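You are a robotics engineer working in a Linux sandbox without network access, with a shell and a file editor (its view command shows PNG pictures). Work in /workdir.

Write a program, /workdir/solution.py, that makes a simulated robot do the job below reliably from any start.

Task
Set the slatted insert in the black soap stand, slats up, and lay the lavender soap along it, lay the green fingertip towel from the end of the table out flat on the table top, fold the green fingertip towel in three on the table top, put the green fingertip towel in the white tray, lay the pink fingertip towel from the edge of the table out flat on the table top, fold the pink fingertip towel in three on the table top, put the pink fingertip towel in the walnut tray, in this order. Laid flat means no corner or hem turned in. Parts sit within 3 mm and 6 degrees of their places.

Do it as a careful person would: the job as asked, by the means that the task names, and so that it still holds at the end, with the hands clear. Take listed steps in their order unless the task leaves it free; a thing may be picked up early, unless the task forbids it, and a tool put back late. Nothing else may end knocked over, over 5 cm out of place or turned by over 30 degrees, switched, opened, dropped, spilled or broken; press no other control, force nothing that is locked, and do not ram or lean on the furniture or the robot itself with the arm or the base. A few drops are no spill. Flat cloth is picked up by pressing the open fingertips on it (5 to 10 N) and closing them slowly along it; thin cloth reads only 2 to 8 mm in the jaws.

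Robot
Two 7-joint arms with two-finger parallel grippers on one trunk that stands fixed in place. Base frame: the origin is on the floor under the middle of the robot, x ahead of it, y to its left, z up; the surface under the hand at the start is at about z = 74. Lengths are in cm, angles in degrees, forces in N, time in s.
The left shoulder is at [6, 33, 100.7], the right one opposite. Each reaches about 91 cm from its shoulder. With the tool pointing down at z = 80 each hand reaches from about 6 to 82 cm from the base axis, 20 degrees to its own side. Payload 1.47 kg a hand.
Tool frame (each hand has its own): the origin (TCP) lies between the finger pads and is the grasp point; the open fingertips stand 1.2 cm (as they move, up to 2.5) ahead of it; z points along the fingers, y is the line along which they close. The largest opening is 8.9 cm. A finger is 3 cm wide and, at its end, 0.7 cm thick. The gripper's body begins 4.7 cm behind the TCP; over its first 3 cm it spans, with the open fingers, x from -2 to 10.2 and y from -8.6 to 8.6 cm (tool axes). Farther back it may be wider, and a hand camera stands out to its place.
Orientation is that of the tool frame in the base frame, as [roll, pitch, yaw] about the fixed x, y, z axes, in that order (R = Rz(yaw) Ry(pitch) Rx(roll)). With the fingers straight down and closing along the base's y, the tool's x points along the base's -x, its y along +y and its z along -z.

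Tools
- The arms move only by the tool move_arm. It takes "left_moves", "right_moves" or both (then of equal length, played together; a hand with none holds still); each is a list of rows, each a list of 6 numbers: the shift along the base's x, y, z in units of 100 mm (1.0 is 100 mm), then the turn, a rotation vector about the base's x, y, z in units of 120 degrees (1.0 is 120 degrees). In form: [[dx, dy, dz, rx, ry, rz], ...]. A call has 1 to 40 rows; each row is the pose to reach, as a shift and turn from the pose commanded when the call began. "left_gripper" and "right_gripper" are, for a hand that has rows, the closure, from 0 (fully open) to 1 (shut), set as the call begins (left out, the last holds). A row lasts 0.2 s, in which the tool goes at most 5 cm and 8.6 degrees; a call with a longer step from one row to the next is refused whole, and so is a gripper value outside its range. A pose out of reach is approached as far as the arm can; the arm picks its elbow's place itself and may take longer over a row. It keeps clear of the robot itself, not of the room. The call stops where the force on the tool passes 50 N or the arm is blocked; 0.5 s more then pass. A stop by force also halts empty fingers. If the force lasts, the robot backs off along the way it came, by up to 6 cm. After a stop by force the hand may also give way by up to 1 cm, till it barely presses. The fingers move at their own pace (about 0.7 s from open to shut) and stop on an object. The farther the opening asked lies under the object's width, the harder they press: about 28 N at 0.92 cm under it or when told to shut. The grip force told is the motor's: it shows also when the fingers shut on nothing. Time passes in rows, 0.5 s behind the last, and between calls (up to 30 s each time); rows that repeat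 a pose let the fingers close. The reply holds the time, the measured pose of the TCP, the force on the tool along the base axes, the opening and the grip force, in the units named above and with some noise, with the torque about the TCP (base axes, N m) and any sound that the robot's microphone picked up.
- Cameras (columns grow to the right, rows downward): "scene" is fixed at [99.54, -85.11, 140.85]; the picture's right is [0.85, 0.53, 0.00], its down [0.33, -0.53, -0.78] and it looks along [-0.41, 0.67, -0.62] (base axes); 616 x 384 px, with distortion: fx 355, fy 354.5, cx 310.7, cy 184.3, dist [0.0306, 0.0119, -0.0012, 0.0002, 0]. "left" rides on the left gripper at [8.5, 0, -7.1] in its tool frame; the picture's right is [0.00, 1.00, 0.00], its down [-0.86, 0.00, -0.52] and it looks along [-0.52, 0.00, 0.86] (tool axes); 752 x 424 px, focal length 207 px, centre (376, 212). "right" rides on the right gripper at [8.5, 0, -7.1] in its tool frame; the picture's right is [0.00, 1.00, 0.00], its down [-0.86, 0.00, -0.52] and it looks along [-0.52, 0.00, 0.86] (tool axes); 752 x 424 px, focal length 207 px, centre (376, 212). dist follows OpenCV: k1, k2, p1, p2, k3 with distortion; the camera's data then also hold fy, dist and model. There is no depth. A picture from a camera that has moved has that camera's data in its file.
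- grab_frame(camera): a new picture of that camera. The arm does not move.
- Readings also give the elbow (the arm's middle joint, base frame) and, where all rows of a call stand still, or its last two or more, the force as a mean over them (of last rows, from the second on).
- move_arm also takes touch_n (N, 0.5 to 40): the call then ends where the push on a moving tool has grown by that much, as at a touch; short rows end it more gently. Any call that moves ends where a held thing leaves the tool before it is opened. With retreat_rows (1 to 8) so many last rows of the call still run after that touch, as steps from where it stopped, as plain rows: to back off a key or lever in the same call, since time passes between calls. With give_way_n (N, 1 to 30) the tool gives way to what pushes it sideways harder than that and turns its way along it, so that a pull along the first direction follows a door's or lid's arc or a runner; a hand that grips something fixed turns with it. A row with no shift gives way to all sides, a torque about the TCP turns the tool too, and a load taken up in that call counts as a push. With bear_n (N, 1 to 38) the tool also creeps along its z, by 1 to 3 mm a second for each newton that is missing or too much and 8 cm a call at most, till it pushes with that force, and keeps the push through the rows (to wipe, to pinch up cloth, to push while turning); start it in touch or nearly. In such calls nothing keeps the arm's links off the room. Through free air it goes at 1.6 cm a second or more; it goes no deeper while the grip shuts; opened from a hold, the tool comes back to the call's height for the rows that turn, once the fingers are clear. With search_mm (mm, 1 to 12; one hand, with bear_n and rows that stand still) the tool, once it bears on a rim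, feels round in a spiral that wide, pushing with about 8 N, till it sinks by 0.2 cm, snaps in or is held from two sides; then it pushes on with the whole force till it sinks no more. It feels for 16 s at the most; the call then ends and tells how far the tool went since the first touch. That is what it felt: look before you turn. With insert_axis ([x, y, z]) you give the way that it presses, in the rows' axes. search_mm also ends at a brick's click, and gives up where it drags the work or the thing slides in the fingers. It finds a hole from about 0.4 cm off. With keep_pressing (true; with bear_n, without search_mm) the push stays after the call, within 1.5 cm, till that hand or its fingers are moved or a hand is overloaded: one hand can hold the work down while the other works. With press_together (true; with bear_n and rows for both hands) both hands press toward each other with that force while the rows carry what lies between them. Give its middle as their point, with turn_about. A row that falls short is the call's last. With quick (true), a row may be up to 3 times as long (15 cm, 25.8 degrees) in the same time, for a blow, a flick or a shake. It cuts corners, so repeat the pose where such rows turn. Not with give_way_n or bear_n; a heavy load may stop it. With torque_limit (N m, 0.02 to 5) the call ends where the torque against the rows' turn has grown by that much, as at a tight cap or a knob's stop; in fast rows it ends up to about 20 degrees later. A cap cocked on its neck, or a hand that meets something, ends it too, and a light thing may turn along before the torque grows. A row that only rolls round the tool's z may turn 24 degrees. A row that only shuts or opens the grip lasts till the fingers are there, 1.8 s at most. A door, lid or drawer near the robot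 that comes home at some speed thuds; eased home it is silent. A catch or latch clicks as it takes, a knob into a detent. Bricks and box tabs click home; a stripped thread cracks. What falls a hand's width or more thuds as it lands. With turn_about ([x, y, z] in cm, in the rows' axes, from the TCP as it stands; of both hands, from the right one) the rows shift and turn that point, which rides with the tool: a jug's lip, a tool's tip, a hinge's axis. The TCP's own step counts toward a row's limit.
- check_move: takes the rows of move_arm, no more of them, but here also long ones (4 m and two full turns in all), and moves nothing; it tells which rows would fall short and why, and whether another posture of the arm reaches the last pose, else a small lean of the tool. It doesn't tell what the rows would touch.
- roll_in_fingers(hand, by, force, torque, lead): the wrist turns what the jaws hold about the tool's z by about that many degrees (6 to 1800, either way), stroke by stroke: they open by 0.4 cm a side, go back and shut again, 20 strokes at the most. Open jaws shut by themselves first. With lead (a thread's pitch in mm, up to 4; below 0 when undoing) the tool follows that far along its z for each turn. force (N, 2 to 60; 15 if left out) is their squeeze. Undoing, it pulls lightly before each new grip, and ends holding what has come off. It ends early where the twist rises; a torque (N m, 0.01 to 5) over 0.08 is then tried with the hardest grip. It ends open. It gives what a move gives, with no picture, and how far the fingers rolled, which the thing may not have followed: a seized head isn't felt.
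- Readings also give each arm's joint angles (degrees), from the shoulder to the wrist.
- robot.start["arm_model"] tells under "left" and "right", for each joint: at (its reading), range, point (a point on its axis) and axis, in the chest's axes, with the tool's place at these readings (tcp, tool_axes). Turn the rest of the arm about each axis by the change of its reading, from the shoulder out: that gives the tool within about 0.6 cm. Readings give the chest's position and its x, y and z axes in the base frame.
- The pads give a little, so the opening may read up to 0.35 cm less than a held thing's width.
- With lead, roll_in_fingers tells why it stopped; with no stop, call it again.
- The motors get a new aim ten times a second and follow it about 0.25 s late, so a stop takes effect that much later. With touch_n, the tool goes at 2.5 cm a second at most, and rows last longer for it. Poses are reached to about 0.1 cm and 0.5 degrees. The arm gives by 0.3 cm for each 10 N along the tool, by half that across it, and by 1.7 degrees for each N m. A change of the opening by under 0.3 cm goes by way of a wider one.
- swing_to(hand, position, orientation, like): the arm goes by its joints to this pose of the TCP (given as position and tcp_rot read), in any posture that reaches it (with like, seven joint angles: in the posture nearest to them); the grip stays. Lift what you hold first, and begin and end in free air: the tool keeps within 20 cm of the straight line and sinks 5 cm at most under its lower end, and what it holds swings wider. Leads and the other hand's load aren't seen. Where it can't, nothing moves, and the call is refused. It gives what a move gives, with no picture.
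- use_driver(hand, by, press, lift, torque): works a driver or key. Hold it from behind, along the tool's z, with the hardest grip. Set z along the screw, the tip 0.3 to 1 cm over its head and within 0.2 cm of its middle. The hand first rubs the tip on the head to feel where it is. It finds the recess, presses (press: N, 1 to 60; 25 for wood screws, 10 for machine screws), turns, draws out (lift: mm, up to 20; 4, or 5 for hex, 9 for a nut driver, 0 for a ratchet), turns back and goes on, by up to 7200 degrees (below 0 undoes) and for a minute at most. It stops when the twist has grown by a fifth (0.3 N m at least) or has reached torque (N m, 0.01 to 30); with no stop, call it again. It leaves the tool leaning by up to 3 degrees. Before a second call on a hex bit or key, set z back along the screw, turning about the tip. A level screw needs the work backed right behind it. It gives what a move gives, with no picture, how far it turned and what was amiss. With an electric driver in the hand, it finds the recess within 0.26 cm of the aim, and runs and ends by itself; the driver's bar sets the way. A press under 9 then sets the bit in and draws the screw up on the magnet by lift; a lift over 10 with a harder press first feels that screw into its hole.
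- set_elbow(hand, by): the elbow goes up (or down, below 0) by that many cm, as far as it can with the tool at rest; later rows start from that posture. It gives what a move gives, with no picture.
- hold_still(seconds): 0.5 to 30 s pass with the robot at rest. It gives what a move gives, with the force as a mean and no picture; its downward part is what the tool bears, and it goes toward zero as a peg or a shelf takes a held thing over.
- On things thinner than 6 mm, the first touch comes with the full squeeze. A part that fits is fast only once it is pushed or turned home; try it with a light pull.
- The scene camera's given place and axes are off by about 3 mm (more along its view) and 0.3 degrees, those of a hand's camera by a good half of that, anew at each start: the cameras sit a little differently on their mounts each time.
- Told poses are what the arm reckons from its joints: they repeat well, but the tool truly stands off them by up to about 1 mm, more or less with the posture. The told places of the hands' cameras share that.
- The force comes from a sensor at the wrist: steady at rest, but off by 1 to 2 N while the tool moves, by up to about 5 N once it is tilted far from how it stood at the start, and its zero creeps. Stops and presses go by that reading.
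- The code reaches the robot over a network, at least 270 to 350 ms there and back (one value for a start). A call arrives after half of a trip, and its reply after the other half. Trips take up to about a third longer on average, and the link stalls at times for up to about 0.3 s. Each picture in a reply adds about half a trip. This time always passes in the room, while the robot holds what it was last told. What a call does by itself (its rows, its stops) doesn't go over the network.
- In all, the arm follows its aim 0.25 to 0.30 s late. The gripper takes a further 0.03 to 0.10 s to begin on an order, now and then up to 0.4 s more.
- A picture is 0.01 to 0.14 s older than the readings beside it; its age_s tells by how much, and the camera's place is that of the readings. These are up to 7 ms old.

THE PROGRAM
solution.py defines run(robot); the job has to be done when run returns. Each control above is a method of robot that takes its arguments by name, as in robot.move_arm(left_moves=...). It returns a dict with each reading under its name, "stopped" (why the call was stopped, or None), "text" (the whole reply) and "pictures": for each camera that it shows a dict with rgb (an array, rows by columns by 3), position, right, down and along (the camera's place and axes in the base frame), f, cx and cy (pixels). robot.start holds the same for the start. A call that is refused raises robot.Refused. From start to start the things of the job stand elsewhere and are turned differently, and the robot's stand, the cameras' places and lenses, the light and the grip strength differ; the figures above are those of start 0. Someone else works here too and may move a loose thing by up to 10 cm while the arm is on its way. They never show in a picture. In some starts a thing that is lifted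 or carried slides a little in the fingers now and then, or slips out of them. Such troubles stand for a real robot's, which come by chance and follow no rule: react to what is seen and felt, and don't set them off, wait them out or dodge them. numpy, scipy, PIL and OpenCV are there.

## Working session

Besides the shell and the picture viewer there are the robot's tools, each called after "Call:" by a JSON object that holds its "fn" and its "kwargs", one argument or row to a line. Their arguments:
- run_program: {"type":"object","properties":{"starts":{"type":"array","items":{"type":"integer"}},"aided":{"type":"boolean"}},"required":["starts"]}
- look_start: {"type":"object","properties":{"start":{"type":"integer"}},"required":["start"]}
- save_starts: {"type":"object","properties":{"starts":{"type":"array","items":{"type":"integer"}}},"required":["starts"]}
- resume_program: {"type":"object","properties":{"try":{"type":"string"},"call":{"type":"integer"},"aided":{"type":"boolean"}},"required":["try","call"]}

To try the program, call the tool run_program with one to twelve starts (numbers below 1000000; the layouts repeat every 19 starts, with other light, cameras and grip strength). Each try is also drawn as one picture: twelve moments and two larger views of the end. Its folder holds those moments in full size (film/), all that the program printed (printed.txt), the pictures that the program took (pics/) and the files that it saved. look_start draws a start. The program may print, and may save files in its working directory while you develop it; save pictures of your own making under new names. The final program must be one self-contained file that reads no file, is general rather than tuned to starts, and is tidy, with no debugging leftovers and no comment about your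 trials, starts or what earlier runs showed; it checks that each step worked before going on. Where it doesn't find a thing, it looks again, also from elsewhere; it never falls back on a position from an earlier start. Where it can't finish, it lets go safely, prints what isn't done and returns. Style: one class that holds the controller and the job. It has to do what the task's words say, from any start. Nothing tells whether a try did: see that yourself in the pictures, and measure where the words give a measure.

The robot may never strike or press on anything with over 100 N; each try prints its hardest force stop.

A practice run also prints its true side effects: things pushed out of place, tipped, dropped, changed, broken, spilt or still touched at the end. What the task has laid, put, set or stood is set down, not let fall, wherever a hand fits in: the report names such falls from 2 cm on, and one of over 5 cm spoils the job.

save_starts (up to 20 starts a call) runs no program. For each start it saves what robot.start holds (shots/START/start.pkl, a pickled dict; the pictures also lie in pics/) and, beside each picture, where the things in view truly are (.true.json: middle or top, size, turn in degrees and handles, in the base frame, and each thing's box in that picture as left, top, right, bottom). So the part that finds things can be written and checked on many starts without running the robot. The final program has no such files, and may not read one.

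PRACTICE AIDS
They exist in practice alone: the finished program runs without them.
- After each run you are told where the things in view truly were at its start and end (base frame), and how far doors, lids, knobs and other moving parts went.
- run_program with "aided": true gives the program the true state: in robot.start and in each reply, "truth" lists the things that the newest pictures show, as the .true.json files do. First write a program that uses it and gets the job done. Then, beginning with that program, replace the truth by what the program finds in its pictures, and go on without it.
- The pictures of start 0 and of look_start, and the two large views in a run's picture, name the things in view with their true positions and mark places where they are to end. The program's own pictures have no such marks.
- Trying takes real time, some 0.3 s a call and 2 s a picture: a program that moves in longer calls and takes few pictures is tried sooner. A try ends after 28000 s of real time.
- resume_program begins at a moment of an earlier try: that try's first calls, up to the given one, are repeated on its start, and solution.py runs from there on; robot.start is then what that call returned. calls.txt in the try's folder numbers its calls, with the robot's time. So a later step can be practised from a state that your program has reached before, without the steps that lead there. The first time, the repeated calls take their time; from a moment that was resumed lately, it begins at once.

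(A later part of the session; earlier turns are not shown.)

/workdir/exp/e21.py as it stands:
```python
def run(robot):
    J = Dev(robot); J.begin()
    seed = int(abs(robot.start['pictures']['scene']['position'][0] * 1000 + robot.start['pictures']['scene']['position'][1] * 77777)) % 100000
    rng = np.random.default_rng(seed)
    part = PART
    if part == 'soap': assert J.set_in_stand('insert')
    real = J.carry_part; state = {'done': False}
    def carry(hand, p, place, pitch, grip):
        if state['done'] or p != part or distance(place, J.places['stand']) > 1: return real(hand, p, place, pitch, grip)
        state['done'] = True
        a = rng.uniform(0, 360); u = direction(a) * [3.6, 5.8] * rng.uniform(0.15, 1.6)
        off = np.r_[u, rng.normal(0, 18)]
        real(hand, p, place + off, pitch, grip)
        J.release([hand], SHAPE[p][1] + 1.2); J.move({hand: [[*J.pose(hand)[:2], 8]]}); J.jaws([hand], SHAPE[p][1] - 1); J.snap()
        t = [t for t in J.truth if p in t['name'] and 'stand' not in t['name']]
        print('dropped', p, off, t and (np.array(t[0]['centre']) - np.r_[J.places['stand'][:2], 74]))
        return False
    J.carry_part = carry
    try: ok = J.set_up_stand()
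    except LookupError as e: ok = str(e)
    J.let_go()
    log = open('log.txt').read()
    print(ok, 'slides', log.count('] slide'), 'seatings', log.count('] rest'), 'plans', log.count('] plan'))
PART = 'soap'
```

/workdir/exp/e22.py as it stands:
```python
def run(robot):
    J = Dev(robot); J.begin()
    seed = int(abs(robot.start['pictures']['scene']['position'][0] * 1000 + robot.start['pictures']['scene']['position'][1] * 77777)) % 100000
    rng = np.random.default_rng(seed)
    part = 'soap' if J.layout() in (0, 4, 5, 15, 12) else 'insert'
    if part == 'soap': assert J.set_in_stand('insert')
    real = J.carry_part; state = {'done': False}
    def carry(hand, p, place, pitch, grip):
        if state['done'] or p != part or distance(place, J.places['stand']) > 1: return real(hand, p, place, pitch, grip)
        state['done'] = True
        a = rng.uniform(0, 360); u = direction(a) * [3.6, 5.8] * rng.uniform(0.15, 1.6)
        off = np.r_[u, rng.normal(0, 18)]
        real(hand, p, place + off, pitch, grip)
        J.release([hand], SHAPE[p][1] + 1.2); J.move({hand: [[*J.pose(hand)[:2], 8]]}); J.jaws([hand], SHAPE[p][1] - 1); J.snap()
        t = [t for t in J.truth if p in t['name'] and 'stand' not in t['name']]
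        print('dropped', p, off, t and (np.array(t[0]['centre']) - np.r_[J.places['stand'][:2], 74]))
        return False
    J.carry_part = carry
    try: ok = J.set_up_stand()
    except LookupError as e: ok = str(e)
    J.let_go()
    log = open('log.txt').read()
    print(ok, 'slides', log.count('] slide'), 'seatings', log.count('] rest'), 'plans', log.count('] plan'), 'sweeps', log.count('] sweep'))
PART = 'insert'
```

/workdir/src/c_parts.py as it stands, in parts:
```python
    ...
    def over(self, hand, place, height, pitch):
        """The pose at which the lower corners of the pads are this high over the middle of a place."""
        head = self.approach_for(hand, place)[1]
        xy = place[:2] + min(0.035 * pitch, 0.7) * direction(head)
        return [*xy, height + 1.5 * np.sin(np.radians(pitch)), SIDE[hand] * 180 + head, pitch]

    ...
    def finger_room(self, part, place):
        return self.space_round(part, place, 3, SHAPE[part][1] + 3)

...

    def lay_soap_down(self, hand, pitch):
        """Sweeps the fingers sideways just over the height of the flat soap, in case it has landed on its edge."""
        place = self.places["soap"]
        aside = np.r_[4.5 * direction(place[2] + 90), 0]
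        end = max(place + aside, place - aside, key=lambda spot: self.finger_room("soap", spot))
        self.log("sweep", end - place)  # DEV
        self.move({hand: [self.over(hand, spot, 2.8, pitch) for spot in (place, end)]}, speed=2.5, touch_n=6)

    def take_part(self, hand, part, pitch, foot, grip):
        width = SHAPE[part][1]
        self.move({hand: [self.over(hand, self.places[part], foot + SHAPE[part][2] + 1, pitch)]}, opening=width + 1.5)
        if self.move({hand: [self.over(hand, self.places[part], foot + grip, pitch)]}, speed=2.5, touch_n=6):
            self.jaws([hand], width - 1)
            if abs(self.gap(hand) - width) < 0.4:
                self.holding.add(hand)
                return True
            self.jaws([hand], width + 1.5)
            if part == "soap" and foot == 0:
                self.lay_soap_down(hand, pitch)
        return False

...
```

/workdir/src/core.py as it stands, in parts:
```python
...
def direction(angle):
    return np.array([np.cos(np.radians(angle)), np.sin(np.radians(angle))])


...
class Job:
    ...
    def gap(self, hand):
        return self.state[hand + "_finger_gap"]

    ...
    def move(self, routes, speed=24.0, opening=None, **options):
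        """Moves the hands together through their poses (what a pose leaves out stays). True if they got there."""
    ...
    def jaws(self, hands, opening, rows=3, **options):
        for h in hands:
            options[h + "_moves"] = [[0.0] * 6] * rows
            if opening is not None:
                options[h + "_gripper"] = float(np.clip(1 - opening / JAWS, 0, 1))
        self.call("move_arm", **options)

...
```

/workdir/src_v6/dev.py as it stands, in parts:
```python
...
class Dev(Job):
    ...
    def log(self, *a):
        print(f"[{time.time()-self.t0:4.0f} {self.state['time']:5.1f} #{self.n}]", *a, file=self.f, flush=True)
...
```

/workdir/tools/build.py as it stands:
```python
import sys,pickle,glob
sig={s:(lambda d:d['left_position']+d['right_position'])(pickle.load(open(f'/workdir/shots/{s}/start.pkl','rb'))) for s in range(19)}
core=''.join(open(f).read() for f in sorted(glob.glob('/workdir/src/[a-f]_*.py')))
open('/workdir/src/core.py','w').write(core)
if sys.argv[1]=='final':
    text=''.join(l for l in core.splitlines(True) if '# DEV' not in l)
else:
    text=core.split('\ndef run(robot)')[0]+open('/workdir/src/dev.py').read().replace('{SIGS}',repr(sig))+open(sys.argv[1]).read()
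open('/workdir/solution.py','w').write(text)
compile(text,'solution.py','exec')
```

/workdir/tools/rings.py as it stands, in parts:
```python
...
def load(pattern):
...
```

Call:
{"fn": "run_program", "kwargs": {
  "starts": [0,4,5,7,16,17,18,20,21,22,25,26],
  "aided": true
}}

```text
start 0: the program ran to its end; ended at 344 s after 158 calls; force stops 0; side effects: none; picture: runs/053_start0/film.png
truly, at the start (base frame, cm): slatted insert middle [81.0, 1.1, 74.8], turned 19.0 degrees; lavender soap middle [64.5, -19.9, 75.1], turned -33.0 degrees; fingertip towel middle [63.7, 25.4, 76.5], its own corners [[68.5, 24.6, 74.3], [63.5, 16.5, 74.3], [56.8, 17.4, 74.3], [71.7, 29.7, 74.3]], 23% lying open; table top top [70.0, -30.5, 74.0], turned -90.0 degrees; tray white top [54.7, -52.9, 74.6], turned -2.0 degrees; fingertip towel middle [40.0, 23.2, 76.0], its own corners [[43.3, 30.8, 74.3], [49.0, 22.9, 74.3], [28.0, 18.2, 74.3], [41.1, 28.5, 76.7]], 34% lying open; tray walnut top [48.0, -33.2, 74.6], turned 2.0 degrees; walnut tray middle [48.0, -33.2, 75.3], turned 2.0 degrees; soap stand middle [67.0, -8.5, 74.9], turned -90.0 degrees; white tray middle [54.7, -52.9, 75.3], turned -2.0 degrees
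truly, at the end (base frame, cm): slatted insert middle [67.1, -8.5, 75.8], turned 90.0 degrees; lavender soap middle [67.0, -8.5, 77.8], turned 90.0 degrees; fingertip towel middle [63.7, 25.4, 76.5], its own corners [[68.5, 24.6, 74.3], [63.5, 16.5, 74.3], [56.8, 17.4, 74.3], [71.7, 29.7, 74.3]], 23% lying open; table top top [70.0, -30.5, 74.0], turned -90.0 degrees; tray white top [54.7, -52.9, 74.6], turned -2.0 degrees; fingertip towel middle [40.0, 23.2, 76.0], its own corners [[43.3, 30.8, 74.3], [49.0, 22.9, 74.3], [28.0, 18.2, 74.3], [41.1, 28.5, 76.7]], 34% lying open; tray walnut top [48.0, -33.2, 74.6], turned 2.0 degrees; walnut tray middle [48.0, -33.2, 75.3], turned 2.0 degrees; soap stand middle [67.0, -8.5, 74.9], turned -90.0 degrees; white tray middle [54.7, -52.9, 75.3], turned -2.0 degrees
dropped soap [-4.11 -5.43 10.61] [-7.23 -6.18  2.1 ]
True slides 3 seatings 3 plans 21 sweeps 0

start 4: the program ran to its end; ended at 192 s after 96 calls; force stops 0; side effects: none; picture: runs/053_start4/film.png
truly, at the start (base frame, cm): slatted insert middle [50.8, 7.8, 74.8], turned 95.0 degrees; lavender soap middle [73.0, -6.9, 75.1], turned 41.0 degrees; fingertip towel middle [58.7, 30.4, 76.5], its own corners [[63.5, 29.6, 74.3], [58.5, 21.5, 74.3], [51.8, 22.4, 74.3], [66.7, 34.7, 74.3]], 23% lying open; table top top [65.0, -25.5, 74.0], turned -90.0 degrees; tray white top [44.0, -47.4, 74.6], turned 5.0 degrees; fingertip towel middle [35.0, 28.2, 76.0], its own corners [[38.3, 35.8, 74.3], [44.0, 27.9, 74.3], [23.0, 23.2, 74.3], [36.1, 33.5, 76.7]], 34% lying open; tray walnut top [42.4, -28.3, 74.6], turned 3.0 degrees; walnut tray middle [42.4, -28.3, 75.3], turned 3.0 degrees; soap stand middle [62.0, -3.5, 74.9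], turned -90.0 degrees; white tray middle [44.0, -47.4, 75.3], turned 5.0 degrees
truly, at the end (base frame, cm): slatted insert middle [62.1, -3.4, 75.8], turned -90.0 degrees; lavender soap middle [62.0, -3.4, 77.8], turned -90.0 degrees; fingertip towel middle [58.7, 30.4, 76.5], its own corners [[63.5, 29.6, 74.3], [58.5, 21.5, 74.3], [51.8, 22.4, 74.3], [66.7, 34.7, 74.3]], 23% lying open; table top top [65.0, -25.5, 74.0], turned -90.0 degrees; tray white top [44.0, -47.4, 74.6], turned 5.0 degrees; fingertip towel middle [35.0, 28.2, 76.0], its own corners [[38.3, 35.8, 74.3], [44.0, 27.9, 74.3], [23.0, 23.2, 74.3], [36.1, 33.5, 76.7]], 34% lying open; tray walnut top [42.4, -28.3, 74.6], turned 3.0 degrees; walnut tray middle [42.4, -28.3, 75.3], turned 3.0 degrees; white tray middle [44.0, -47.4, 75.3], turned 5.0 degrees; soap stand middle [62.0, -3.5, 74.9], turned -90.0 degrees
dropped soap [ 2.18 -4.76 13.  ] [ 3.66 -7.58  2.5 ]
True slides 0 seatings 5 plans 10 sweeps 0

start 5: the program ran to its end; ended at 303 s after 166 calls; force stops 0; side effects: none; picture: runs/053_start5/film.png
truly, at the start (base frame, cm): slatted insert middle [61.6, 18.2, 74.8], turned -45.0 degrees; lavender soap middle [76.0, 10.2, 75.1], turned 77.0 degrees; fingertip towel middle [63.7, 35.3, 76.5], its own corners [[68.6, 34.5, 74.3], [63.5, 26.4, 74.3], [56.8, 27.4, 74.3], [71.7, 39.6, 74.3]], 23% lying open; table top top [70.0, -20.5, 74.0], turned -90.0 degrees; tray white top [52.7, -42.6, 74.6], turned 3.0 degrees; fingertip towel middle [40.0, 33.2, 76.0], its own corners [[43.3, 40.8, 74.3], [49.0, 32.9, 74.3], [28.0, 28.2, 74.3], [41.1, 38.4, 76.7]], 34% lying open; tray walnut top [50.4, -22.9, 74.6], turned 7.0 degrees; walnut tray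 middle [50.4, -22.9, 75.3], turned 7.0 degrees; soap stand middle [67.0, 1.5, 74.9], turned -90.0 degrees
truly, at the end (base frame, cm): slatted insert middle [67.1, 1.5, 75.8], turned -90.0 degrees; lavender soap middle [67.0, 1.5, 77.8], turned 90.0 degrees; fingertip towel middle [63.7, 35.3, 76.5], its own corners [[68.6, 34.5, 74.3], [63.5, 26.4, 74.3], [56.8, 27.4, 74.3], [71.7, 39.6, 74.3]], 23% lying open; table top top [70.0, -20.5, 74.0], turned -90.0 degrees; tray white top [52.7, -42.6, 74.6], turned 3.0 degrees; fingertip towel middle [40.0, 33.2, 76.0], its own corners [[43.3, 40.8, 74.3], [49.0, 32.9, 74.3], [28.0, 28.2, 74.3], [41.1, 38.4, 76.7]], 34% lying open; tray walnut top [50.4, -22.9, 74.6], turned 7.0 degrees; walnut tray middle [50.4, -22.9, 75.3], turned 7.0 degrees; white tray middle [52.7, -42.6, 75.3], turned 3.0 degrees; soap stand middle [67.0, 1.5, 74.9], turned -90.0 degrees
dropped soap [ 2.83 -2.58  4.04] [ 6.76 -1.87  2.1 ]
True slides 4 seatings 2 plans 27 sweeps 7

start 7: the program ran to its end; ended at 168 s after 76 calls; force stops 0; side effects: none; picture: runs/053_start7/film.png
truly, at the start (base frame, cm): slatted insert middle [79.6, 5.3, 74.8], turned 53.0 degrees; lavender soap middle [57.4, 2.7, 75.1], turned -6.0 degrees; fingertip towel middle [63.7, 35.4, 76.5], its own corners [[68.5, 34.6, 74.3], [63.5, 26.5, 74.3], [56.8, 27.4, 74.3], [71.7, 39.7, 74.3]], 23% lying open; table top top [70.0, -20.5, 74.0], turned -90.0 degrees; tray white top [47.1, -42.2, 74.6], turned 4.0 degrees; fingertip towel middle [40.0, 33.2, 76.0], its own corners [[43.3, 40.8, 74.3], [49.0, 32.9, 74.3], [28.0, 28.2, 74.3], [41.1, 38.5, 76.7]], 34% lying open; tray walnut top [49.6, -22.2, 74.6], turned -2.0 degrees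; walnut tray middle [49.6, -22.2, 75.3], turned -2.0 degrees; soap stand middle [67.0, 1.5, 74.9], turned -90.0 degrees; white tray middle [47.1, -42.2, 75.3], turned 4.0 degrees
truly, at the end (base frame, cm): slatted insert middle [67.1, 1.5, 75.8], turned -90.0 degrees; lavender soap middle [67.1, 1.5, 77.8], turned -90.0 degrees; fingertip towel middle [63.7, 35.4, 76.5], its own corners [[68.5, 34.6, 74.3], [63.5, 26.5, 74.3], [56.8, 27.4, 74.3], [71.7, 39.7, 74.3]], 23% lying open; table top top [70.0, -20.5, 74.0], turned -90.0 degrees; tray white top [47.1, -42.2, 74.6], turned 4.0 degrees; fingertip towel middle [40.0, 33.2, 76.0], its own corners [[43.3, 40.8, 74.3], [49.0, 32.9, 74.3], [28.0, 28.2, 74.3], [41.1, 38.5, 76.7]], 34% lying open; tray walnut top [49.6, -22.2, 74.6], turned -2.0 degrees; walnut tray middle [49.6, -22.2, 75.3], turned -2.0 degrees; white tray middle [47.1, -42.2, 75.3], turned 4.0 degrees; soap stand middle [67.0, 1.5, 74.9], turned -90.0 degrees
dropped insert [-1.76 -0.91 -2.91] [-0.65 -0.76  2.3 ]
True slides 2 seatings 2 plans 8 sweeps 0

start 16: the program ran to its end; ended at 189 s after 86 calls; force stops 0; side effects: none; picture: runs/053_start16/film.png
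truly, at the start (base frame, cm): slatted insert middle [57.8, 4.4, 74.8], turned -104.0 degrees; lavender soap middle [71.4, -23.4, 75.1], turned -45.0 degrees; fingertip towel middle [63.7, 25.4, 76.5], its own corners [[68.5, 24.6, 74.3], [63.5, 16.5, 74.3], [56.8, 17.4, 74.3], [71.7, 29.7, 74.3]], 23% lying open; table top top [70.0, -30.5, 74.0], turned -90.0 degrees; tray white top [49.0, -53.4, 74.6], turned -8.0 degrees; fingertip towel middle [44.2, 26.4, 76.0], its own corners [[47.2, 34.3, 74.3], [53.9, 25.6, 74.3], [31.8, 23.1, 74.3], [45.5, 31.4, 75.5]], 35% lying open; tray walnut top [47.3, -31.2, 74.6], turned -5.0 degrees; white tray middle [49.0, -53.4, 75.3], turned -8.0 degrees; blue pyjama top middle [67.4, -84.9, 76.9], its own corners (two of the hem, then the upper outer ends) [[72.2, -86.9, 74.2], [65.7, -86.4, 74.1], [58.9, -87.0, 74.1], [73.9, -81.2, 74.1]], the middle of its top edge [61.9, -83.5, 76.2], 20% lying open
truly, at the end (base frame, cm): slatted insert middle [67.0, -8.5, 75.8], turned -90.0 degrees; lavender soap middle [67.1, -8.5, 77.8], turned 90.0 degrees; fingertip towel middle [63.7, 25.4, 76.5], its own corners [[68.5, 24.6, 74.3], [63.5, 16.5, 74.3], [56.8, 17.4, 74.3], [71.7, 29.7, 74.3]], 23% lying open; table top top [70.0, -30.5, 74.0], turned -90.0 degrees; tray white top [49.0, -53.4, 74.6], turned -8.0 degrees; fingertip towel middle [44.2, 26.4, 76.0], its own corners [[47.2, 34.3, 74.3], [53.9, 25.6, 74.3], [31.8, 23.1, 74.3], [45.5, 31.4, 75.5]], 35% lying open; tray walnut top [47.3, -31.2, 74.6], turned -5.0 degrees; walnut tray middle [47.3, -31.2, 75.3], turned -5.0 degrees; soap stand middle [67.0, -8.5, 74.9], turned -90.0 degrees; white tray middle [49.0, -53.4, 75.3], turned -8.0 degrees
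dropped insert [ 0.55 -0.86 22.99] [ 0.83 -0.6   2.6 ]
True slides 0 seatings 3 plans 9 sweeps 0

start 17: the program ran to its end; ended at 180 s after 86 calls; force stops 0; side effects: none; picture: runs/053_start17/film.png
truly, at the start (base frame, cm): slatted insert middle [65.1, -9.0, 74.8], turned -174.0 degrees; lavender soap middle [77.4, -13.0, 75.1], turned -122.0 degrees; fingertip towel middle [63.7, 35.3, 76.5], its own corners [[68.6, 34.5, 74.3], [63.5, 26.4, 74.3], [56.8, 27.4, 74.3], [71.7, 39.6, 74.3]], 23% lying open; table top top [70.0, -20.5, 74.0], turned -90.0 degrees; tray white top [48.8, -41.3, 74.6], turned -2.0 degrees; fingertip towel middle [44.9, 37.7, 75.8], its own corners [[48.1, 45.1, 74.3], [54.6, 35.6, 74.3], [32.9, 35.0, 74.3], [46.5, 42.2, 75.8]], 36% lying open; tray walnut top [50.8, -23.0, 74.6], turned 3.0 degrees; blue pyjama top middle [67.4, -75.0, 76.9], its own corners (two of the hem, then the upper outer ends) [[72.2, -77.0, 74.2], [65.6, -76.4, 74.1], [58.8, -77.0, 74.1], [73.9, -71.2, 74.1]], the middle of its top edge [61.9, -73.5, 76.2], 20% lying open; white tray middle [48.8, -41.3, 75.3], turned -2.0 degrees
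truly, at the end (base frame, cm): slatted insert middle [66.9, 1.5, 75.8], turned 90.0 degrees; lavender soap middle [67.0, 1.5, 77.8], turned 90.0 degrees; fingertip towel middle [63.7, 35.3, 76.5], its own corners [[68.6, 34.5, 74.3], [63.5, 26.4, 74.3], [56.8, 27.4, 74.3], [71.7, 39.6, 74.3]], 23% lying open; table top top [70.0, -20.5, 74.0], turned -90.0 degrees; tray white top [48.8, -41.3, 74.6], turned -2.0 degrees; fingertip towel middle [44.9, 37.7, 75.8], its own corners [[48.1, 45.1, 74.3], [54.6, 35.6, 74.3], [32.9, 35.0, 74.3], [46.5, 42.2, 75.8]], 36% lying open; tray walnut top [50.8, -23.0, 74.6], turned 3.0 degrees; walnut tray middle [50.8, -23.0, 75.3], turned 3.0 degrees; white tray middle [48.8, -41.3, 75.3], turned -2.0 degrees; soap stand middle [67.0, 1.5, 74.9], turned -90.0 degrees
dropped insert [ 1.21 -4.97 -5.76] [ 1.32 -5.18  1.9 ]
True slides 1 seatings 2 plans 8 sweeps 0

start 18: the program ran to its end; ended at 163 s after 79 calls; force stops 0; side effects: none; picture: runs/053_start18/film.png
truly, at the start (base frame, cm): slatted insert middle [57.6, -6.4, 74.8], turned 76.0 degrees; lavender soap middle [71.3, -34.7, 75.1], turned -65.0 degrees; fingertip towel middle [58.7, 10.4, 76.5], its own corners [[63.6, 9.6, 74.3], [58.5, 1.5, 74.3], [51.8, 2.4, 74.3], [66.7, 14.7, 74.3]], 23% lying open; table top top [65.0, -45.5, 74.0], turned -90.0 degrees; tray white top [48.5, -67.9, 74.6], turned 4.0 degrees; fingertip towel middle [35.0, 8.2, 76.0], its own corners [[38.3, 15.8, 74.3], [44.0, 7.9, 74.3], [23.0, 3.2, 74.3], [36.1, 13.5, 76.7]], 34% lying open; tray walnut top [43.1, -49.1, 74.6], turned -4.0 degrees; walnut tray middle [43.1, -49.1, 75.3], turned -4.0 degrees; soap stand middle [62.0, -23.5, 74.9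], turned -90.0 degrees
truly, at the end (base frame, cm): slatted insert middle [62.0, -23.4, 75.8], turned 90.0 degrees; lavender soap middle [62.1, -23.4, 77.8], turned 90.0 degrees; fingertip towel middle [58.7, 10.4, 76.5], its own corners [[63.6, 9.6, 74.3], [58.5, 1.5, 74.3], [51.8, 2.4, 74.3], [66.7, 14.7, 74.3]], 23% lying open; table top top [65.0, -45.5, 74.0], turned -90.0 degrees; tray white top [48.5, -67.9, 74.6], turned 4.0 degrees; fingertip towel middle [35.0, 8.2, 76.0], its own corners [[38.3, 15.8, 74.3], [44.0, 7.9, 74.3], [23.0, 3.2, 74.3], [36.1, 13.5, 76.7]], 34% lying open; tray walnut top [43.1, -49.1, 74.6], turned -4.0 degrees; soap stand middle [62.1, -23.5, 74.9], turned -90.0 degrees; walnut tray middle [43.1, -49.1, 75.3], turned -4.0 degrees
dropped insert [-1.92 -7.58  1.83] [-2.23 -7.82  1.9 ]
True slides 0 seatings 4 plans 7 sweeps 0

start 20: the program ran to its end; ended at 159 s after 74 calls; force stops 0; side effects: none; picture: runs/053_start20/film.png
truly, at the start (base frame, cm): slatted insert middle [58.0, -18.4, 74.8], turned 95.0 degrees; lavender soap middle [72.3, 10.1, 75.1], turned 106.0 degrees; fingertip towel middle [63.7, 25.4, 76.5], its own corners [[68.5, 24.6, 74.3], [63.5, 16.5, 74.3], [56.8, 17.4, 74.3], [71.7, 29.7, 74.3]], 23% lying open; table top top [70.0, -30.5, 74.0], turned -90.0 degrees; tray white top [52.0, -53.9, 74.6], turned 0.0 degrees; fingertip towel middle [40.0, 23.2, 76.0], its own corners [[43.3, 30.8, 74.3], [49.0, 22.9, 74.3], [28.0, 18.2, 74.3], [41.1, 28.5, 76.7]], 34% lying open; tray walnut top [49.9, -34.3, 74.6], turned -5.0 degrees; walnut tray middle [49.9, -34.3, 75.3], turned -5.0 degrees; soap stand middle [67.0, -8.5, 74.9], turned -90.0 degrees
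truly, at the end (base frame, cm): slatted insert middle [67.1, -8.4, 75.8], turned 90.0 degrees; lavender soap middle [67.0, -8.4, 77.8], turned -90.0 degrees; fingertip towel middle [63.7, 25.4, 76.5], its own corners [[68.5, 24.6, 74.3], [63.5, 16.5, 74.3], [56.8, 17.4, 74.3], [71.7, 29.7, 74.3]], 23% lying open; table top top [70.0, -30.5, 74.0], turned -90.0 degrees; tray white top [52.0, -53.9, 74.6], turned 0.0 degrees; fingertip towel middle [40.0, 23.2, 76.0], its own corners [[43.3, 30.8, 74.3], [49.0, 22.9, 74.3], [28.0, 18.2, 74.3], [41.1, 28.5, 76.7]], 34% lying open; tray walnut top [49.9, -34.3, 74.6], turned -5.0 degrees; walnut tray middle [49.9, -34.3, 75.3], turned -5.0 degrees; soap stand middle [67.0, -8.5, 74.9], turned -90.0 degrees; white tray middle [52.0, -53.9, 75.3], turned 0.0 degrees
dropped soap [  1.87   0.81 -22.3 ] [1.91 0.51 3.8 ]
True slides 0 seatings 2 plans 8 sweeps 0

start 21: the program ran to its end; ended at 313 s after 158 calls; force stops 0; side effects: none; picture: runs/053_start21/film.png
truly, at the start (base frame, cm): slatted insert middle [55.8, 15.3, 74.8], turned 2.0 degrees; lavender soap middle [61.6, -9.9, 75.1], turned 27.0 degrees; fingertip towel middle [63.7, 35.3, 76.6], its own corners [[68.6, 34.5, 74.3], [63.5, 26.4, 74.3], [57.0, 27.3, 74.3], [71.7, 39.7, 74.3]], 23% lying open; table top top [70.0, -20.5, 74.0], turned -90.0 degrees; tray white top [51.9, -42.3, 74.6], turned -2.0 degrees; fingertip towel middle [45.8, 35.6, 75.8], its own corners [[48.7, 43.1, 74.3], [54.6, 33.4, 74.2], [33.9, 33.1, 74.3], [46.9, 40.4, 77.2]], 37% lying open; tray walnut top [50.4, -24.0, 74.6], turned -5.0 degrees; walnut tray middle [50.4, -24.0, 75.3], turned -5.0 degrees; soap stand middle [67.0, 1.5,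 74.9], turned -90.0 degrees
truly, at the end (base frame, cm): slatted insert middle [67.0, 1.5, 75.8], turned -91.0 degrees; lavender soap middle [66.9, 1.6, 77.8], turned 89.0 degrees; fingertip towel middle [63.7, 35.3, 76.6], its own corners [[68.6, 34.5, 74.3], [63.5, 26.4, 74.3], [57.0, 27.3, 74.3], [71.7, 39.7, 74.3]], 23% lying open; table top top [70.0, -20.5, 74.0], turned -90.0 degrees; tray white top [51.9, -42.3, 74.6], turned -2.0 degrees; fingertip towel middle [45.8, 35.6, 75.8], its own corners [[48.7, 43.1, 74.3], [54.6, 33.4, 74.2], [33.9, 33.1, 74.3], [46.9, 40.4, 77.2]], 37% lying open; tray walnut top [50.4, -24.0, 74.6], turned -5.0 degrees; walnut tray middle [50.4, -24.0, 75.3], turned -5.0 degrees; white tray middle [51.9, -42.3, 75.3], turned -2.0 degrees; soap stand middle [66.9, 1.5, 74.9], turned -91.0 degrees
dropped soap [-0.65  4.39  1.89] [-0.7   4.55  3.8 ]
True slides 1 seatings 4 plans 19 sweeps 0

start 22: the program ran to its end; ended at 222 s after 105 calls; force stops 0; side effects: none; picture: runs/053_start22/film.png
truly, at the start (base frame, cm): slatted insert middle [79.4, 11.5, 74.8], turned 10.0 degrees; lavender soap middle [70.8, -9.5, 75.1], turned 151.0 degrees; fingertip towel middle [58.7, 30.4, 76.5], its own corners [[63.5, 29.6, 74.3], [58.5, 21.5, 74.3], [51.8, 22.4, 74.3], [66.7, 34.7, 74.3]], 23% lying open; table top top [65.0, -25.5, 74.0], turned -90.0 degrees; tray white top [49.1, -48.5, 74.6], turned -5.0 degrees; fingertip towel middle [35.0, 28.2, 76.0], its own corners [[38.3, 35.8, 74.3], [44.0, 27.9, 74.3], [23.0, 23.2, 74.3], [36.1, 33.5, 76.7]], 34% lying open; tray walnut top [44.9, -28.6, 74.6], turned 1.0 degrees; walnut tray middle [44.9, -28.6, 75.3], turned 1.0 degrees; soap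 stand middle [62.0, -3.5, 74.9], turned -90.0 degrees; white tray middle [49.1, -48.5, 75.3], turned -5.0 degrees
truly, at the end (base frame, cm): slatted insert middle [62.0, -3.5, 75.8], turned -90.0 degrees; lavender soap middle [62.0, -3.5, 77.8], turned -90.0 degrees; fingertip towel middle [58.7, 30.4, 76.5], its own corners [[63.5, 29.6, 74.3], [58.5, 21.5, 74.3], [51.8, 22.4, 74.3], [66.7, 34.7, 74.3]], 23% lying open; table top top [65.0, -25.5, 74.0], turned -90.0 degrees; tray white top [49.1, -48.5, 74.6], turned -5.0 degrees; fingertip towel middle [35.0, 28.2, 76.0], its own corners [[38.3, 35.8, 74.3], [44.0, 27.9, 74.3], [23.0, 23.2, 74.3], [36.1, 33.5, 76.7]], 34% lying open; tray walnut top [44.9, -28.6, 74.6], turned 1.0 degrees; walnut tray middle [44.9, -28.6, 75.3], turned 1.0 degrees; soap stand middle [62.0, -3.5, 74.9], turned -90.0 degrees; white tray middle [49.1, -48.5, 75.3], turned -5.0 degrees
dropped soap [-0.22 -4.56 11.13] [-0.16 -4.64  3.8 ]
True slides 0 seatings 3 plans 12 sweeps 0

start 25: the program ran to its end; ended at 140 s after 64 calls; force stops 0; side effects: none; picture: runs/053_start25/film.png
truly, at the start (base frame, cm): slatted insert middle [58.6, 11.9, 74.8], turned -173.0 degrees; lavender soap middle [60.3, -15.9, 75.1], turned 179.0 degrees; fingertip towel middle [58.7, 30.3, 76.5], its own corners [[63.6, 29.5, 74.3], [58.5, 21.4, 74.3], [51.8, 22.4, 74.3], [66.7, 34.6, 74.3]], 23% lying open; table top top [65.0, -25.5, 74.0], turned -90.0 degrees; tray white top [47.7, -47.3, 74.6], turned 1.0 degrees; fingertip towel middle [40.1, 32.0, 75.9], its own corners [[41.8, 39.4, 74.3], [49.5, 31.0, 74.3], [27.6, 28.2, 74.3], [40.6, 37.1, 77.5]], 35% lying open; tray walnut top [44.8, -29.6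, 74.6], turned -2.0 degrees; walnut tray middle [44.8, -29.6, 75.3], turned -2.0 degrees; soap stand middle [62.0, -3.5, 74.9], turned -90.0 degrees
truly, at the end (base frame, cm): slatted insert middle [62.0, -3.5, 75.8], turned 90.0 degrees; lavender soap middle [62.0, -3.4, 77.8], turned -90.0 degrees; fingertip towel middle [58.7, 30.3, 76.5], its own corners [[63.6, 29.5, 74.3], [58.5, 21.4, 74.3], [51.8, 22.4, 74.3], [66.7, 34.6, 74.3]], 23% lying open; table top top [65.0, -25.5, 74.0], turned -90.0 degrees; tray white top [47.7, -47.3, 74.6], turned 1.0 degrees; fingertip towel middle [40.1, 32.0, 75.9], its own corners [[41.8, 39.4, 74.3], [49.5, 31.0, 74.3], [27.6, 28.2, 74.3], [40.6, 37.1, 77.5]], 35% lying open; tray walnut top [44.8, -29.6, 74.6], turned -2.0 degrees; walnut tray middle [44.8, -29.6, 75.3], turned -2.0 degrees; white tray middle [47.7, -47.3, 75.3], turned 1.0 degrees; soap stand middle [62.0, -3.5, 74.9], turned -90.0 degrees
dropped soap [ -2.11   1.66 -46.19] [-2.28  1.2   3.8 ]
True slides 0 seatings 2 plans 7 sweeps 0

start 26: the program ran to its end; ended at 461 s after 224 calls; force stops 0; side effects: none; picture: runs/053_start26/film.png
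truly, at the start (base frame, cm): slatted insert middle [79.6, 5.3, 74.8], turned 53.0 degrees; lavender soap middle [57.4, 2.7, 75.1], turned -6.0 degrees; fingertip towel middle [63.7, 35.4, 76.5], its own corners [[68.5, 34.6, 74.3], [63.5, 26.5, 74.3], [56.8, 27.4, 74.3], [71.7, 39.7, 74.3]], 23% lying open; table top top [70.0, -20.5, 74.0], turned -90.0 degrees; tray white top [47.1, -42.2, 74.6], turned 4.0 degrees; fingertip towel middle [40.0, 33.2, 76.0], its own corners [[43.3, 40.8, 74.3], [49.0, 32.9, 74.3], [28.0, 28.2, 74.3], [41.1, 38.5, 76.7]], 34% lying open; tray walnut top [49.6, -22.2, 74.6], turned -2.0 degrees; walnut tray middle [49.6, -22.2, 75.3], turned -2.0 degrees; soap stand middle [67.0, 1.5, 74.9], turned -90.0 degrees; white tray middle [47.1, -42.2, 75.3], turned 4.0 degrees
truly, at the end (base frame, cm): slatted insert middle [66.9, 1.5, 75.8], turned -90.0 degrees; lavender soap middle [66.8, 1.4, 77.8], turned -90.0 degrees; fingertip towel middle [63.7, 35.4, 76.5], its own corners [[68.5, 34.6, 74.3], [63.5, 26.5, 74.3], [56.8, 27.4, 74.3], [71.7, 39.7, 74.3]], 23% lying open; table top top [70.0, -20.5, 74.0], turned -90.0 degrees; tray white top [47.1, -42.2, 74.6], turned 4.0 degrees; fingertip towel middle [40.0, 33.2, 76.0], its own corners [[43.3, 40.8, 74.3], [49.0, 32.9, 74.3], [28.0, 28.2, 74.3], [41.1, 38.5, 76.7]], 34% lying open; tray walnut top [49.6, -22.2, 74.6], turned -2.0 degrees; walnut tray middle [49.6, -22.2, 75.3], turned -2.0 degrees; white tray middle [47.1, -42.2, 75.3], turned 4.0 degrees; soap stand middle [66.8, 1.5, 74.9], turned -90.0 degrees
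dropped soap [-0.1  -1.02 -4.75] [-0.14 -1.21  3.8 ]
True slides 4 seatings 9 plans 24 sweeps 1
```

```bash
cd /workdir; for s in 26; do echo == $s; grep "\] plan\|\] in stand\|\] rest\|\] held\|\] slide\|\] sweep\|\] close soap\|\] rough soap\|TOUCH" runs/053_start$s/log.txt | grep -v "set_down" | cut -c1-130 | sed -n 12,100p; done; for s in 21; do echo == $s; grep "\] plan\|\] in stand\|\] rest\|\] held\|\] slide\|\] sweep\|\] close soap\|\] rough soap\|TOUCH" runs/053_start$s/log.txt | grep -v "set_down" | cut -c1-130 | sed -n 8,70p; done
```

```text
== 26
[ 103  96.1 #39] mv slide_part<set_in_stand 11 L[71.1, 10.9, 2.5] F[0.2, -0.2, 0.5] g2.48 stopped in row 10 (left hand): TOUCH
[ 115 103.5 #44] plan insert left 0 True
[ 130 117.4 #50] mv take_part<set_in_stand 4 L[63.2, 10.9, 1.1] F[0.0, 0.5, 1.9] g7.18 stopped in row 4 (left hand): TOUCH
[ 131 118.7 #51] plan insert left 0 True
[ 139 126.9 #55] slide insert [-6.53  2.52  0.  ] -0.6884946113470027 4.275008636630853
[ 144 133.4 #57] mv slide_part<set_in_stand 11 L[64.4, 10.5, 2.5] F[-0.2, -0.1, 0.4] g2.52 stopped in row 10 (left hand): TOUCH
[ 152 141.2 #62] plan insert left 0 True
[ 171 159.8 #71] held [-0.01  0.14  0.  ]
[ 176 165.1 #73] rest 0.3300634362432959
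[ 178 168.8 #75] plan insert left 0 True
[ 181 171.2 #77] in stand insert 1.44 [-0.05 -0.12  0.22]
[ 192 180.4 #82] held [-0.08  0.23  0.  ]
[ 196 185.4 #84] rest 0.7000373155050881
[ 201 191.2 #87] plan insert left 0 True
[ 208 198.8 #91] plan insert left 0 True
[ 225 216.2 #100] held [-0.08 -0.03  0.12]
[ 229 221.5 #102] rest 0.5399999999999949
[ 237 231.1 #107] plan insert left 0 True
[ 254 248.4 #116] held [-0.01 -0.    0.33]
[ 258 254.0 #118] rest 0.03003731550510058
[ 260 257.7 #120] plan insert left 0 True
[ 263 260.1 #122] in stand insert 1.48 [0.04 0.16 0.37]
[ 265 260.1 #122] plan insert left 0 True
[ 269 264.2 #124] in stand insert 1.48 [0.03 0.19 0.53]
[ 279 273.9 #129] held [-0.08 -0.07 -0.12]
[ 285 280.2 #131] rest -0.03998134222187555
[ 288 283.2 #133] plan insert left 0 True
[ 290 284.8 #135] in stand insert 1.5 [ 0.1   0.06 -0.12]
[ 303 295.5 #140] held [-0.01  0.36 -0.21]
[ 308 301.4 #142] rest -0.10999253688079302
[ 311 304.3 #144] plan insert left 0 True
[ 314 306.2 #146] in stand insert 1.48 [-0.04 -0.13  0.45]
[ 324 315.0 #151] held [-0.03  0.29  0.12]
[ 328 320.8 #153] rest -0.09999626843756171
[ 330 323.9 #155] plan insert left 0 True
[ 334 325.6 #157] in stand insert 1.5 [ 0.12 -0.03 -0.32]
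[ 335 325.6 #157] plan soap left 0 True
[ 339 329.7 #159] in stand insert 1.48 [ 0.11  0.02 -0.24]
[ 345 335.9 #161] close soap 1.36 [57.28  2.65 -5.5 ] [57.25  2.5  -5.  ]
[ 345 335.9 #161] rough soap 0.92 [57.    2.75 -5.  ]
[ 363 354.1 #171] plan soap left 0 True
[ 366 355.9 #173] in stand soap 1.56 [-0.09 -1.02 -5.66]
[ 388 373.9 #181] plan soap left 0 True
[ 392 377.4 #183] in stand insert 1.48 [ 0.12 -0.03 -0.26]
[ 399 383.9 #185] close soap 1.35 [46.52  4.71  0.18] [46.62  4.78  0.  ]
[ 399 383.9 #185] rough soap 0.93 [46.38  4.78  0.  ]
[ 405 391.3 #189] sweep [-0.01  4.5   0.  ]
[ 409 396.1 #191] plan soap left 0 True
[ 414 399.7 #193] in stand insert 1.49 [ 0.12  0.02 -0.26]
[ 421 406.0 #195] close soap 0.3 [45.96  5.33 -3.1 ] [46.52  4.71  0.18]
[ 421 406.0 #195] rough soap 0.82 [43.52 13.21  0.  ]
[ 421 406.0 #195] plan soap left 0 True
[ 426 410.2 #197] in stand insert 1.5 [ 0.12 -0.04 -0.1 ]
[ 432 416.4 #199] close soap 1.37 [43.73 13.41 -2.92] [43.77 13.3  -3.1 ]
[ 432 416.4 #199] rough soap 0.94 [43.52 13.3   0.  ]
[ 446 425.5 #204] held [-0.04 -0.    0.24]
[ 451 429.7 #206] rest 0.09006716752724309
[ 455 432.6 #208] plan soap left 0 True
[ 458 434.2 #210] in stand soap 1.54 [ 0.13  0.12 -0.2 ]
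[ 469 443.4 #215] held [-0.02  0.05  0.33]
[ 476 447.9 #217] rest 3.7315624350497956e-06
[ 479 450.8 #219] plan soap left 0 True
[ 482 452.6 #221] in stand soap 1.51 [ 0.03 -0.09 -0.12]
== 21
[ 110  68.1 #30] plan insert left 0 True
[ 138  89.0 #40] plan insert left 0 True
[ 147  94.3 #44] plan insert left 0 True
[ 160 104.8 #50] mv take_part<set_in_stand 4 L[57.4, 2.9, 1.1] F[-0.3, 0.8, 1.6] g7.1 stopped in row 4 (left hand): TOUCH
[ 162 106.1 #51] plan insert left 0 True
[ 172 112.4 #55] plan insert left 0 True
[ 193 131.0 #65] plan insert left 0 True
[ 200 136.3 #69] plan insert left 0 True
[ 220 150.4 #78] held [-0.09  0.1  -0.12]
[ 226 156.0 #80] rest 0.05001865777812786
[ 229 158.9 #82] plan insert left 0 True
[ 233 161.3 #84] in stand insert 1.39 [0.02 0.   0.  ]
[ 234 161.3 #84] plan insert left 0 True
[ 239 165.3 #86] in stand insert 1.41 [ 0.01 -0.01  0.1 ]
[ 240 165.3 #86] plan soap right 0 True
[ 247 172.3 #88] in stand insert 1.29 [ 0.02  0.05 -0.08]
[ 254 177.8 #90] close soap 1.16 [ 61.6  -10.07  27.43] [ 61.75 -10.    30.  ]
[ 254 177.8 #90] rough soap 0.95 [ 61.25 -10.25  25.  ]
[ 271 194.1 #100] plan soap left 0 True
[ 278 198.3 #102] in stand soap 1.43 [-0.7   4.42  2.49]
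[ 295 212.2 #108] plan soap left 0 True
[ 302 215.6 #110] in stand insert 1.41 [ 0.09  0.02 -0.08]
[ 312 221.8 #112] close soap 0.31 [45.18  6.3  -6.88] [46.38  5.56  0.  ]
[ 312 221.8 #112] rough soap 0.47 [ 57.12   4.56 -90.  ]
[ 312 221.8 #112] plan soap left 0 True
[ 318 226.4 #114] in stand insert 1.39 [ 0.08 -0.02 -0.06]
[ 325 231.2 #116] close soap 0.6 [ 58.21   4.6  -94.37] [ 57.24   4.61 -90.  ]
[ 325 231.2 #116] rough soap 0.96 [58.99  4.36 85.  ]
[ 325 231.2 #116] slide soap [-6.17  3.31  0.  ] 0.40725751858619796 6.621797598571134
[ 332 237.9 #118] mv slide_part<set_in_stand 11 L[60.3, 3.8, 2.9] F[-0.3, 0.1, 0.6] g2.5 stopped in row 11 (left hand): TOUCH
[ 345 246.7 #123] close soap 1.4 [53.4   7.83 84.51] [52.94  7.83 84.51]
[ 345 246.7 #123] rough soap 0.97 [53.44  7.83 85.  ]
[ 345 246.7 #123] plan soap left 0 True
[ 360 256.9 #128] in stand insert 1.4 [ 0.08 -0.02  0.02]
[ 369 261.4 #130] close soap 1.41 [53.37  7.78 84.15] [53.41  7.83 84.51]
[ 369 261.4 #130] rough soap 0.98 [53.41  7.83 85.  ]
[ 385 272.8 #136] plan soap left 0 True
[ 389 274.5 #138] in stand insert 1.4 [ 0.08 -0.02 -0.06]
[ 397 279.3 #140] close soap 0.65 [ 62.     3.64 -90.61] [ 61.62   3.65 -90.79]
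[ 397 279.3 #140] rough soap 0.84 [ 53.37   6.65 -85.  ]
[ 397 279.3 #140] plan soap left 0 True
[ 402 282.3 #142] in stand insert 1.41 [ 0.08 -0.01  0.2 ]
[ 411 287.2 #144] close soap 1.39 [ 53.4    7.14 -86.71] [ 53.44   7.15 -87.07]
[ 411 287.2 #144] rough soap 0.98 [ 53.44   7.15 -85.  ]
[ 426 295.7 #149] held [-0.16 -0.07 -0.57]
[ 434 300.0 #151] rest 0.05000746311920601
[ 438 302.9 #153] plan soap left 0 True
[ 443 304.8 #155] in stand soap 1.4 [ 0.06  0.02 -0.64]
```

```bash
cd /workdir; grep "\] plan\|\] slide\|\] sweep\|\] close soap\|\] rough soap\|take_part\|lay_soap" runs/053_start5/log.txt | cut -c1-135 | sed -n 18,75p; python3 - <<'EOF'
import pickle,glob
for f in sorted(glob.glob('/workdir/runs/053_start5/p*.pkl')):
    p=pickle.load(open(f,'rb'))
    t=[t for t in (p['truth'] or []) if 'lavender' in t['name']]
    if t and 'inspect_stand' not in p['who']: print(f[-14:-4],t[0]['centre'],t[0].get('turn', t[0].get('yaw')), end=' | ')
EOF
```

```text
[ 128  97.4 #47] close soap 0.85 [ 70.42  -0.76 -87.65] [ 69.77  -1.1  -90.03]
[ 129  97.4 #47] rough soap 0.63 [74.02 -1.6  85.  ]
[ 129  97.4 #47] plan soap left 26 False
[ 132 101.8 #49] close soap 0.86 [72.84 -0.57 95.35] [73.47 -1.79 97.42]
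[ 132 101.8 #49] rough soap 0.57 [ 73.47  -0.04 -60.  ]
[ 132 101.8 #49] slide soap [3.14 6.26 0.  ] -1.4839069364315467 1.6819583279087613
[ 145 114.8 #56] close soap 0.76 [75.89  6.25 97.02] [75.98  5.69 95.35]
[ 145 114.8 #56] rough soap 0.58 [ 76.73   5.94 -65.  ]
[ 145 114.8 #56] plan soap left 26 False
[ 148 116.8 #58] close soap 0.75 [75.85  6.17 96.48] [75.89  6.25 97.02]
[ 148 116.8 #58] rough soap 0.58 [ 76.64   6.   -65.  ]
[ 149 118.7 #59] mv take_part<set_in_stand 2 L[75.9, 5.5, 3.8] F[-0.2, 0.3, 0.3] g5.75 
[ 150 120.7 #60] mv take_part<set_in_stand 6 L[75.9, 5.5, 0.9] F[0.1, 0.0, 0.0] g5.75 
[ 151 122.5 #61] mv take_part<set_in_stand 3 L[75.9, 5.5, 0.9] F[-0.2, 0.0, -0.2] g3.23 
[ 152 124.3 #62] mv take_part<set_in_stand 3 L[75.9, 5.5, 0.9] F[-0.2, -0.1, -0.1] g5.75 
[ 152 124.3 #62] sweep [4.47 0.51 0.  ]
[ 155 128.4 #63] mv lay_soap_down<take_part 16 L[80.4, 6.0, 3.5] F[-0.3, 0.0, -0.2] g5.75 
[ 156 129.6 #64] plan soap left 28 False
[ 158 131.2 #66] close soap 0.54 [75.26  6.08 90.81] [75.85  6.17 96.48]
[ 158 131.2 #66] rough soap 0.61 [ 78.6    5.92 -70.  ]
[ 158 131.2 #66] plan soap left 30 False
[ 161 133.3 #68] close soap 0.67 [ 78.48   5.88 -69.95] [ 78.88   5.93 -68.61]
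[ 161 133.3 #68] rough soap 0.56 [ 78.38   5.93 -70.  ]
[ 162 135.3 #69] mv take_part<set_in_stand 2 L[78.7, 5.2, 3.9] F[-0.4, -0.1, -0.3] g5.75 
[ 163 137.3 #70] mv take_part<set_in_stand 6 L[78.8, 5.2, 0.9] F[-0.2, -0.2, -0.1] g5.75 
[ 164 139.2 #71] mv take_part<set_in_stand 3 L[78.8, 5.2, 1.0] F[-0.3, 0.0, -0.2] g3.23 
[ 166 141.0 #72] mv take_part<set_in_stand 3 L[78.8, 5.2, 1.0] F[-0.3, 0.0, -0.2] g5.75 
[ 166 141.0 #72] sweep [4.23 1.54 0.  ]
[ 169 144.8 #73] mv lay_soap_down<take_part 15 L[82.9, 6.8, 3.6] F[-0.4, -0.4, -0.5] g5.75 
[ 170 146.0 #74] plan soap left 28 False
[ 172 147.6 #76] close soap 0.57 [ 77.81   6.21 -76.52] [ 78.48   5.88 -69.95]
[ 172 147.6 #76] rough soap 0.61 [ 80.98   6.88 -55.  ]
[ 172 147.6 #76] plan soap left 30 False
[ 174 149.8 #78] close soap 0.68 [ 80.94   6.7  -54.95] [ 81.18   6.91 -56.35]
[ 174 149.8 #78] rough soap 0.57 [ 80.93   6.66 -55.  ]
[ 175 151.7 #79] mv take_part<set_in_stand 2 L[81.3, 6.1, 4.0] F[-0.4, -0.1, -0.2] g5.75 
[ 177 153.8 #80] mv take_part<set_in_stand 7 L[81.3, 6.1, 0.9] F[-0.1, -0.1, 0.0] g5.75 
[ 178 155.9 #81] mv take_part<set_in_stand 3 L[81.3, 6.1, 0.9] F[0.0, -0.1, 0.1] g3.23 
[ 179 157.5 #82] mv take_part<set_in_stand 3 L[81.3, 6.1, 0.9] F[-0.1, -0.1, 0.0] g5.75 
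[ 179 157.5 #82] sweep [3.68 2.58 0.  ]
[ 182 161.5 #83] mv lay_soap_down<take_part 16 L[85.0, 8.7, 3.6] F[-0.2, -0.2, -0.5] g5.75 
[ 183 162.7 #84] plan soap left 28 False
[ 186 164.5 #86] close soap 0.61 [ 80.32   6.53 -58.96] [ 80.94   6.7  -54.95]
[ 186 164.5 #86] rough soap 0.63 [ 83.19   8.45 -45.  ]
[ 186 164.5 #86] plan soap left inf False
[ 186 164.5 #86] slide soap [-6.68  2.09  0.  ] 9.56085860653291 2.8887221003573407
[ 195 176.5 #93] close soap 0.53 [ 77.97  11.35 -55.04] [ 77.29  10.68 -57.24]
[ 195 176.5 #93] rough soap 0.57 [ 75.54   8.43 -45.  ]
[ 195 176.5 #93] plan soap left 14 False
[ 197 178.7 #95] close soap 0.89 [ 76.18   9.67 -60.34] [ 76.63   8.6  -57.42]
[ 197 178.7 #95] rough soap 0.57 [ 75.63   8.85 -40.  ]
[ 198 180.6 #96] mv take_part<set_in_stand 2 L[76.4, 9.3, 3.6] F[-0.2, 0.2, 0.4] g5.75 
[ 199 182.6 #97] mv take_part<set_in_stand 6 L[76.4, 9.3, 0.6] F[0.1, -0.1, -0.1] g5.75 
[ 200 184.2 #98] mv take_part<set_in_stand 3 L[76.4, 9.3, 0.6] F[0.3, 0.1, -0.1] g3.15 
[ 201 186.0 #99] mv take_part<set_in_stand 3 L[76.4, 9.3, 0.6] F[0.1, 0.0, -0.1] g5.75 
[ 201 186.0 #99] sweep [3.91 2.23 0.  ]
[ 204 190.2 #100] mv lay_soap_down<take_part 16 L[80.3, 11.4, 3.2] F[-0.4, -0.3, 0.0] g5.75 
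[ 204 191.5 #101] plan soap left 12 True
/p004_left [76.0, 10.2, 75.1] 77.0 | p005_right [76.0, 10.2, 75.1] 77.0 | /p009_left [76.0, 10.2, 75.1] 77.0 | /p014_left [76.0, 10.2, 75.1] 77.0 | /p029_left [71.0, 14.4, 75.1] 78.0 | /p033_left [71.0, 14.4, 75.1] 78.0 | p041_scene [73.7, -0.4, 76.1] 98.0 | p047_right [73.7, -0.4, 76.1] 98.0 | /p049_left [73.7, -0.4, 76.1] 98.0 | /p056_left [76.7, 5.7, 76.1] 97.0 | /p058_left [76.7, 5.7, 76.1] 97.0 | /p066_left [78.6, 5.8, 76.1] 91.0 | /p068_left [78.6, 5.8, 76.1] 91.0 | /p076_left [81.1, 6.6, 76.1] 105.0 | /p078_left [81.1, 6.6, 76.1] 105.0 | /p086_left [83.2, 8.2, 76.1] 122.0 | /p093_left [76.1, 8.4, 76.1] 121.0 | /p095_left [76.1, 8.4, 76.1] 121.0 | /p105_left [79.1, 10.0, 76.1] 119.0 | /p107_left [79.1, 10.0, 76.1] 119.0 | /p111_left [79.1, 10.0, 76.1] 119.0 | /p119_left [82.1, 11.4, 76.1] 114.0 | /p121_left [82.1, 11.4, 76.1] 114.0 | /p129_left [84.1, 13.2, 76.1] 132.0 | /p131_left [84.1, 13.2, 76.1] 132.0 | /p139_left [85.3, 15.6, 76.1] 151.0 | /p141_left [85.3, 15.6, 76.1] 151.0 | /p148_left [80.2, 18.7, 75.1] 161.0 | /p152_left [80.2, 18.7, 75.1] 161.0 | /p157_left [66.9, 1.6, 78.8] 90.0 | 
```

```bash
cd /workdir && python3 - <<'EOF'
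p='src/c_parts.py'
s=open(p).read()
old=s[s.index("    def lay_soap_down"):s.index("    def take_part")]
new='''    def lay_soap_down(self, hand, pitch):
        """Feels whether the soap has landed on its edge and, if so, tilts it till it lies down."""
        place = self.places["soap"]
        pose = self.over(hand, place, 2.6, pitch)
        self.move({hand: [pose]}, speed=8)
        self.jaws([hand], 1.2)
        self.log("sweep", self.gap(hand))  # DEV
        if self.gap(hand) > 1.8:
            way = max((1, -1), key=lambda way: self.finger_room("soap", place + np.r_[4 * way * direction(pose[3] - 90), 0]))
            self.move({hand: [[*pose[:2], pose[2] + 0.3, *pose[3:], 35 * way]]})
            self.jaws([hand], 7.5)

'''
s=s.replace(old,new)
open(p,'w').write(s)
p='exp/e21.py'
s=open(p).read()
s=s.replace("'plans', log.count('] plan'))","'plans', log.count('] plan'), 'sweeps', log.count('] sweep'))")
s=s.replace("off = np.r_[u, rng.normal(0, 18)]","off = np.r_[rng.choice([-1, 1]) * rng.uniform(2.9, 3.5), rng.uniform(-3, 3), rng.normal(0, 5)]")
open('exp/e23.py','w').write(s)
EOF
python3 tools/build.py exp/e23.py
```

```text
(no output)
```

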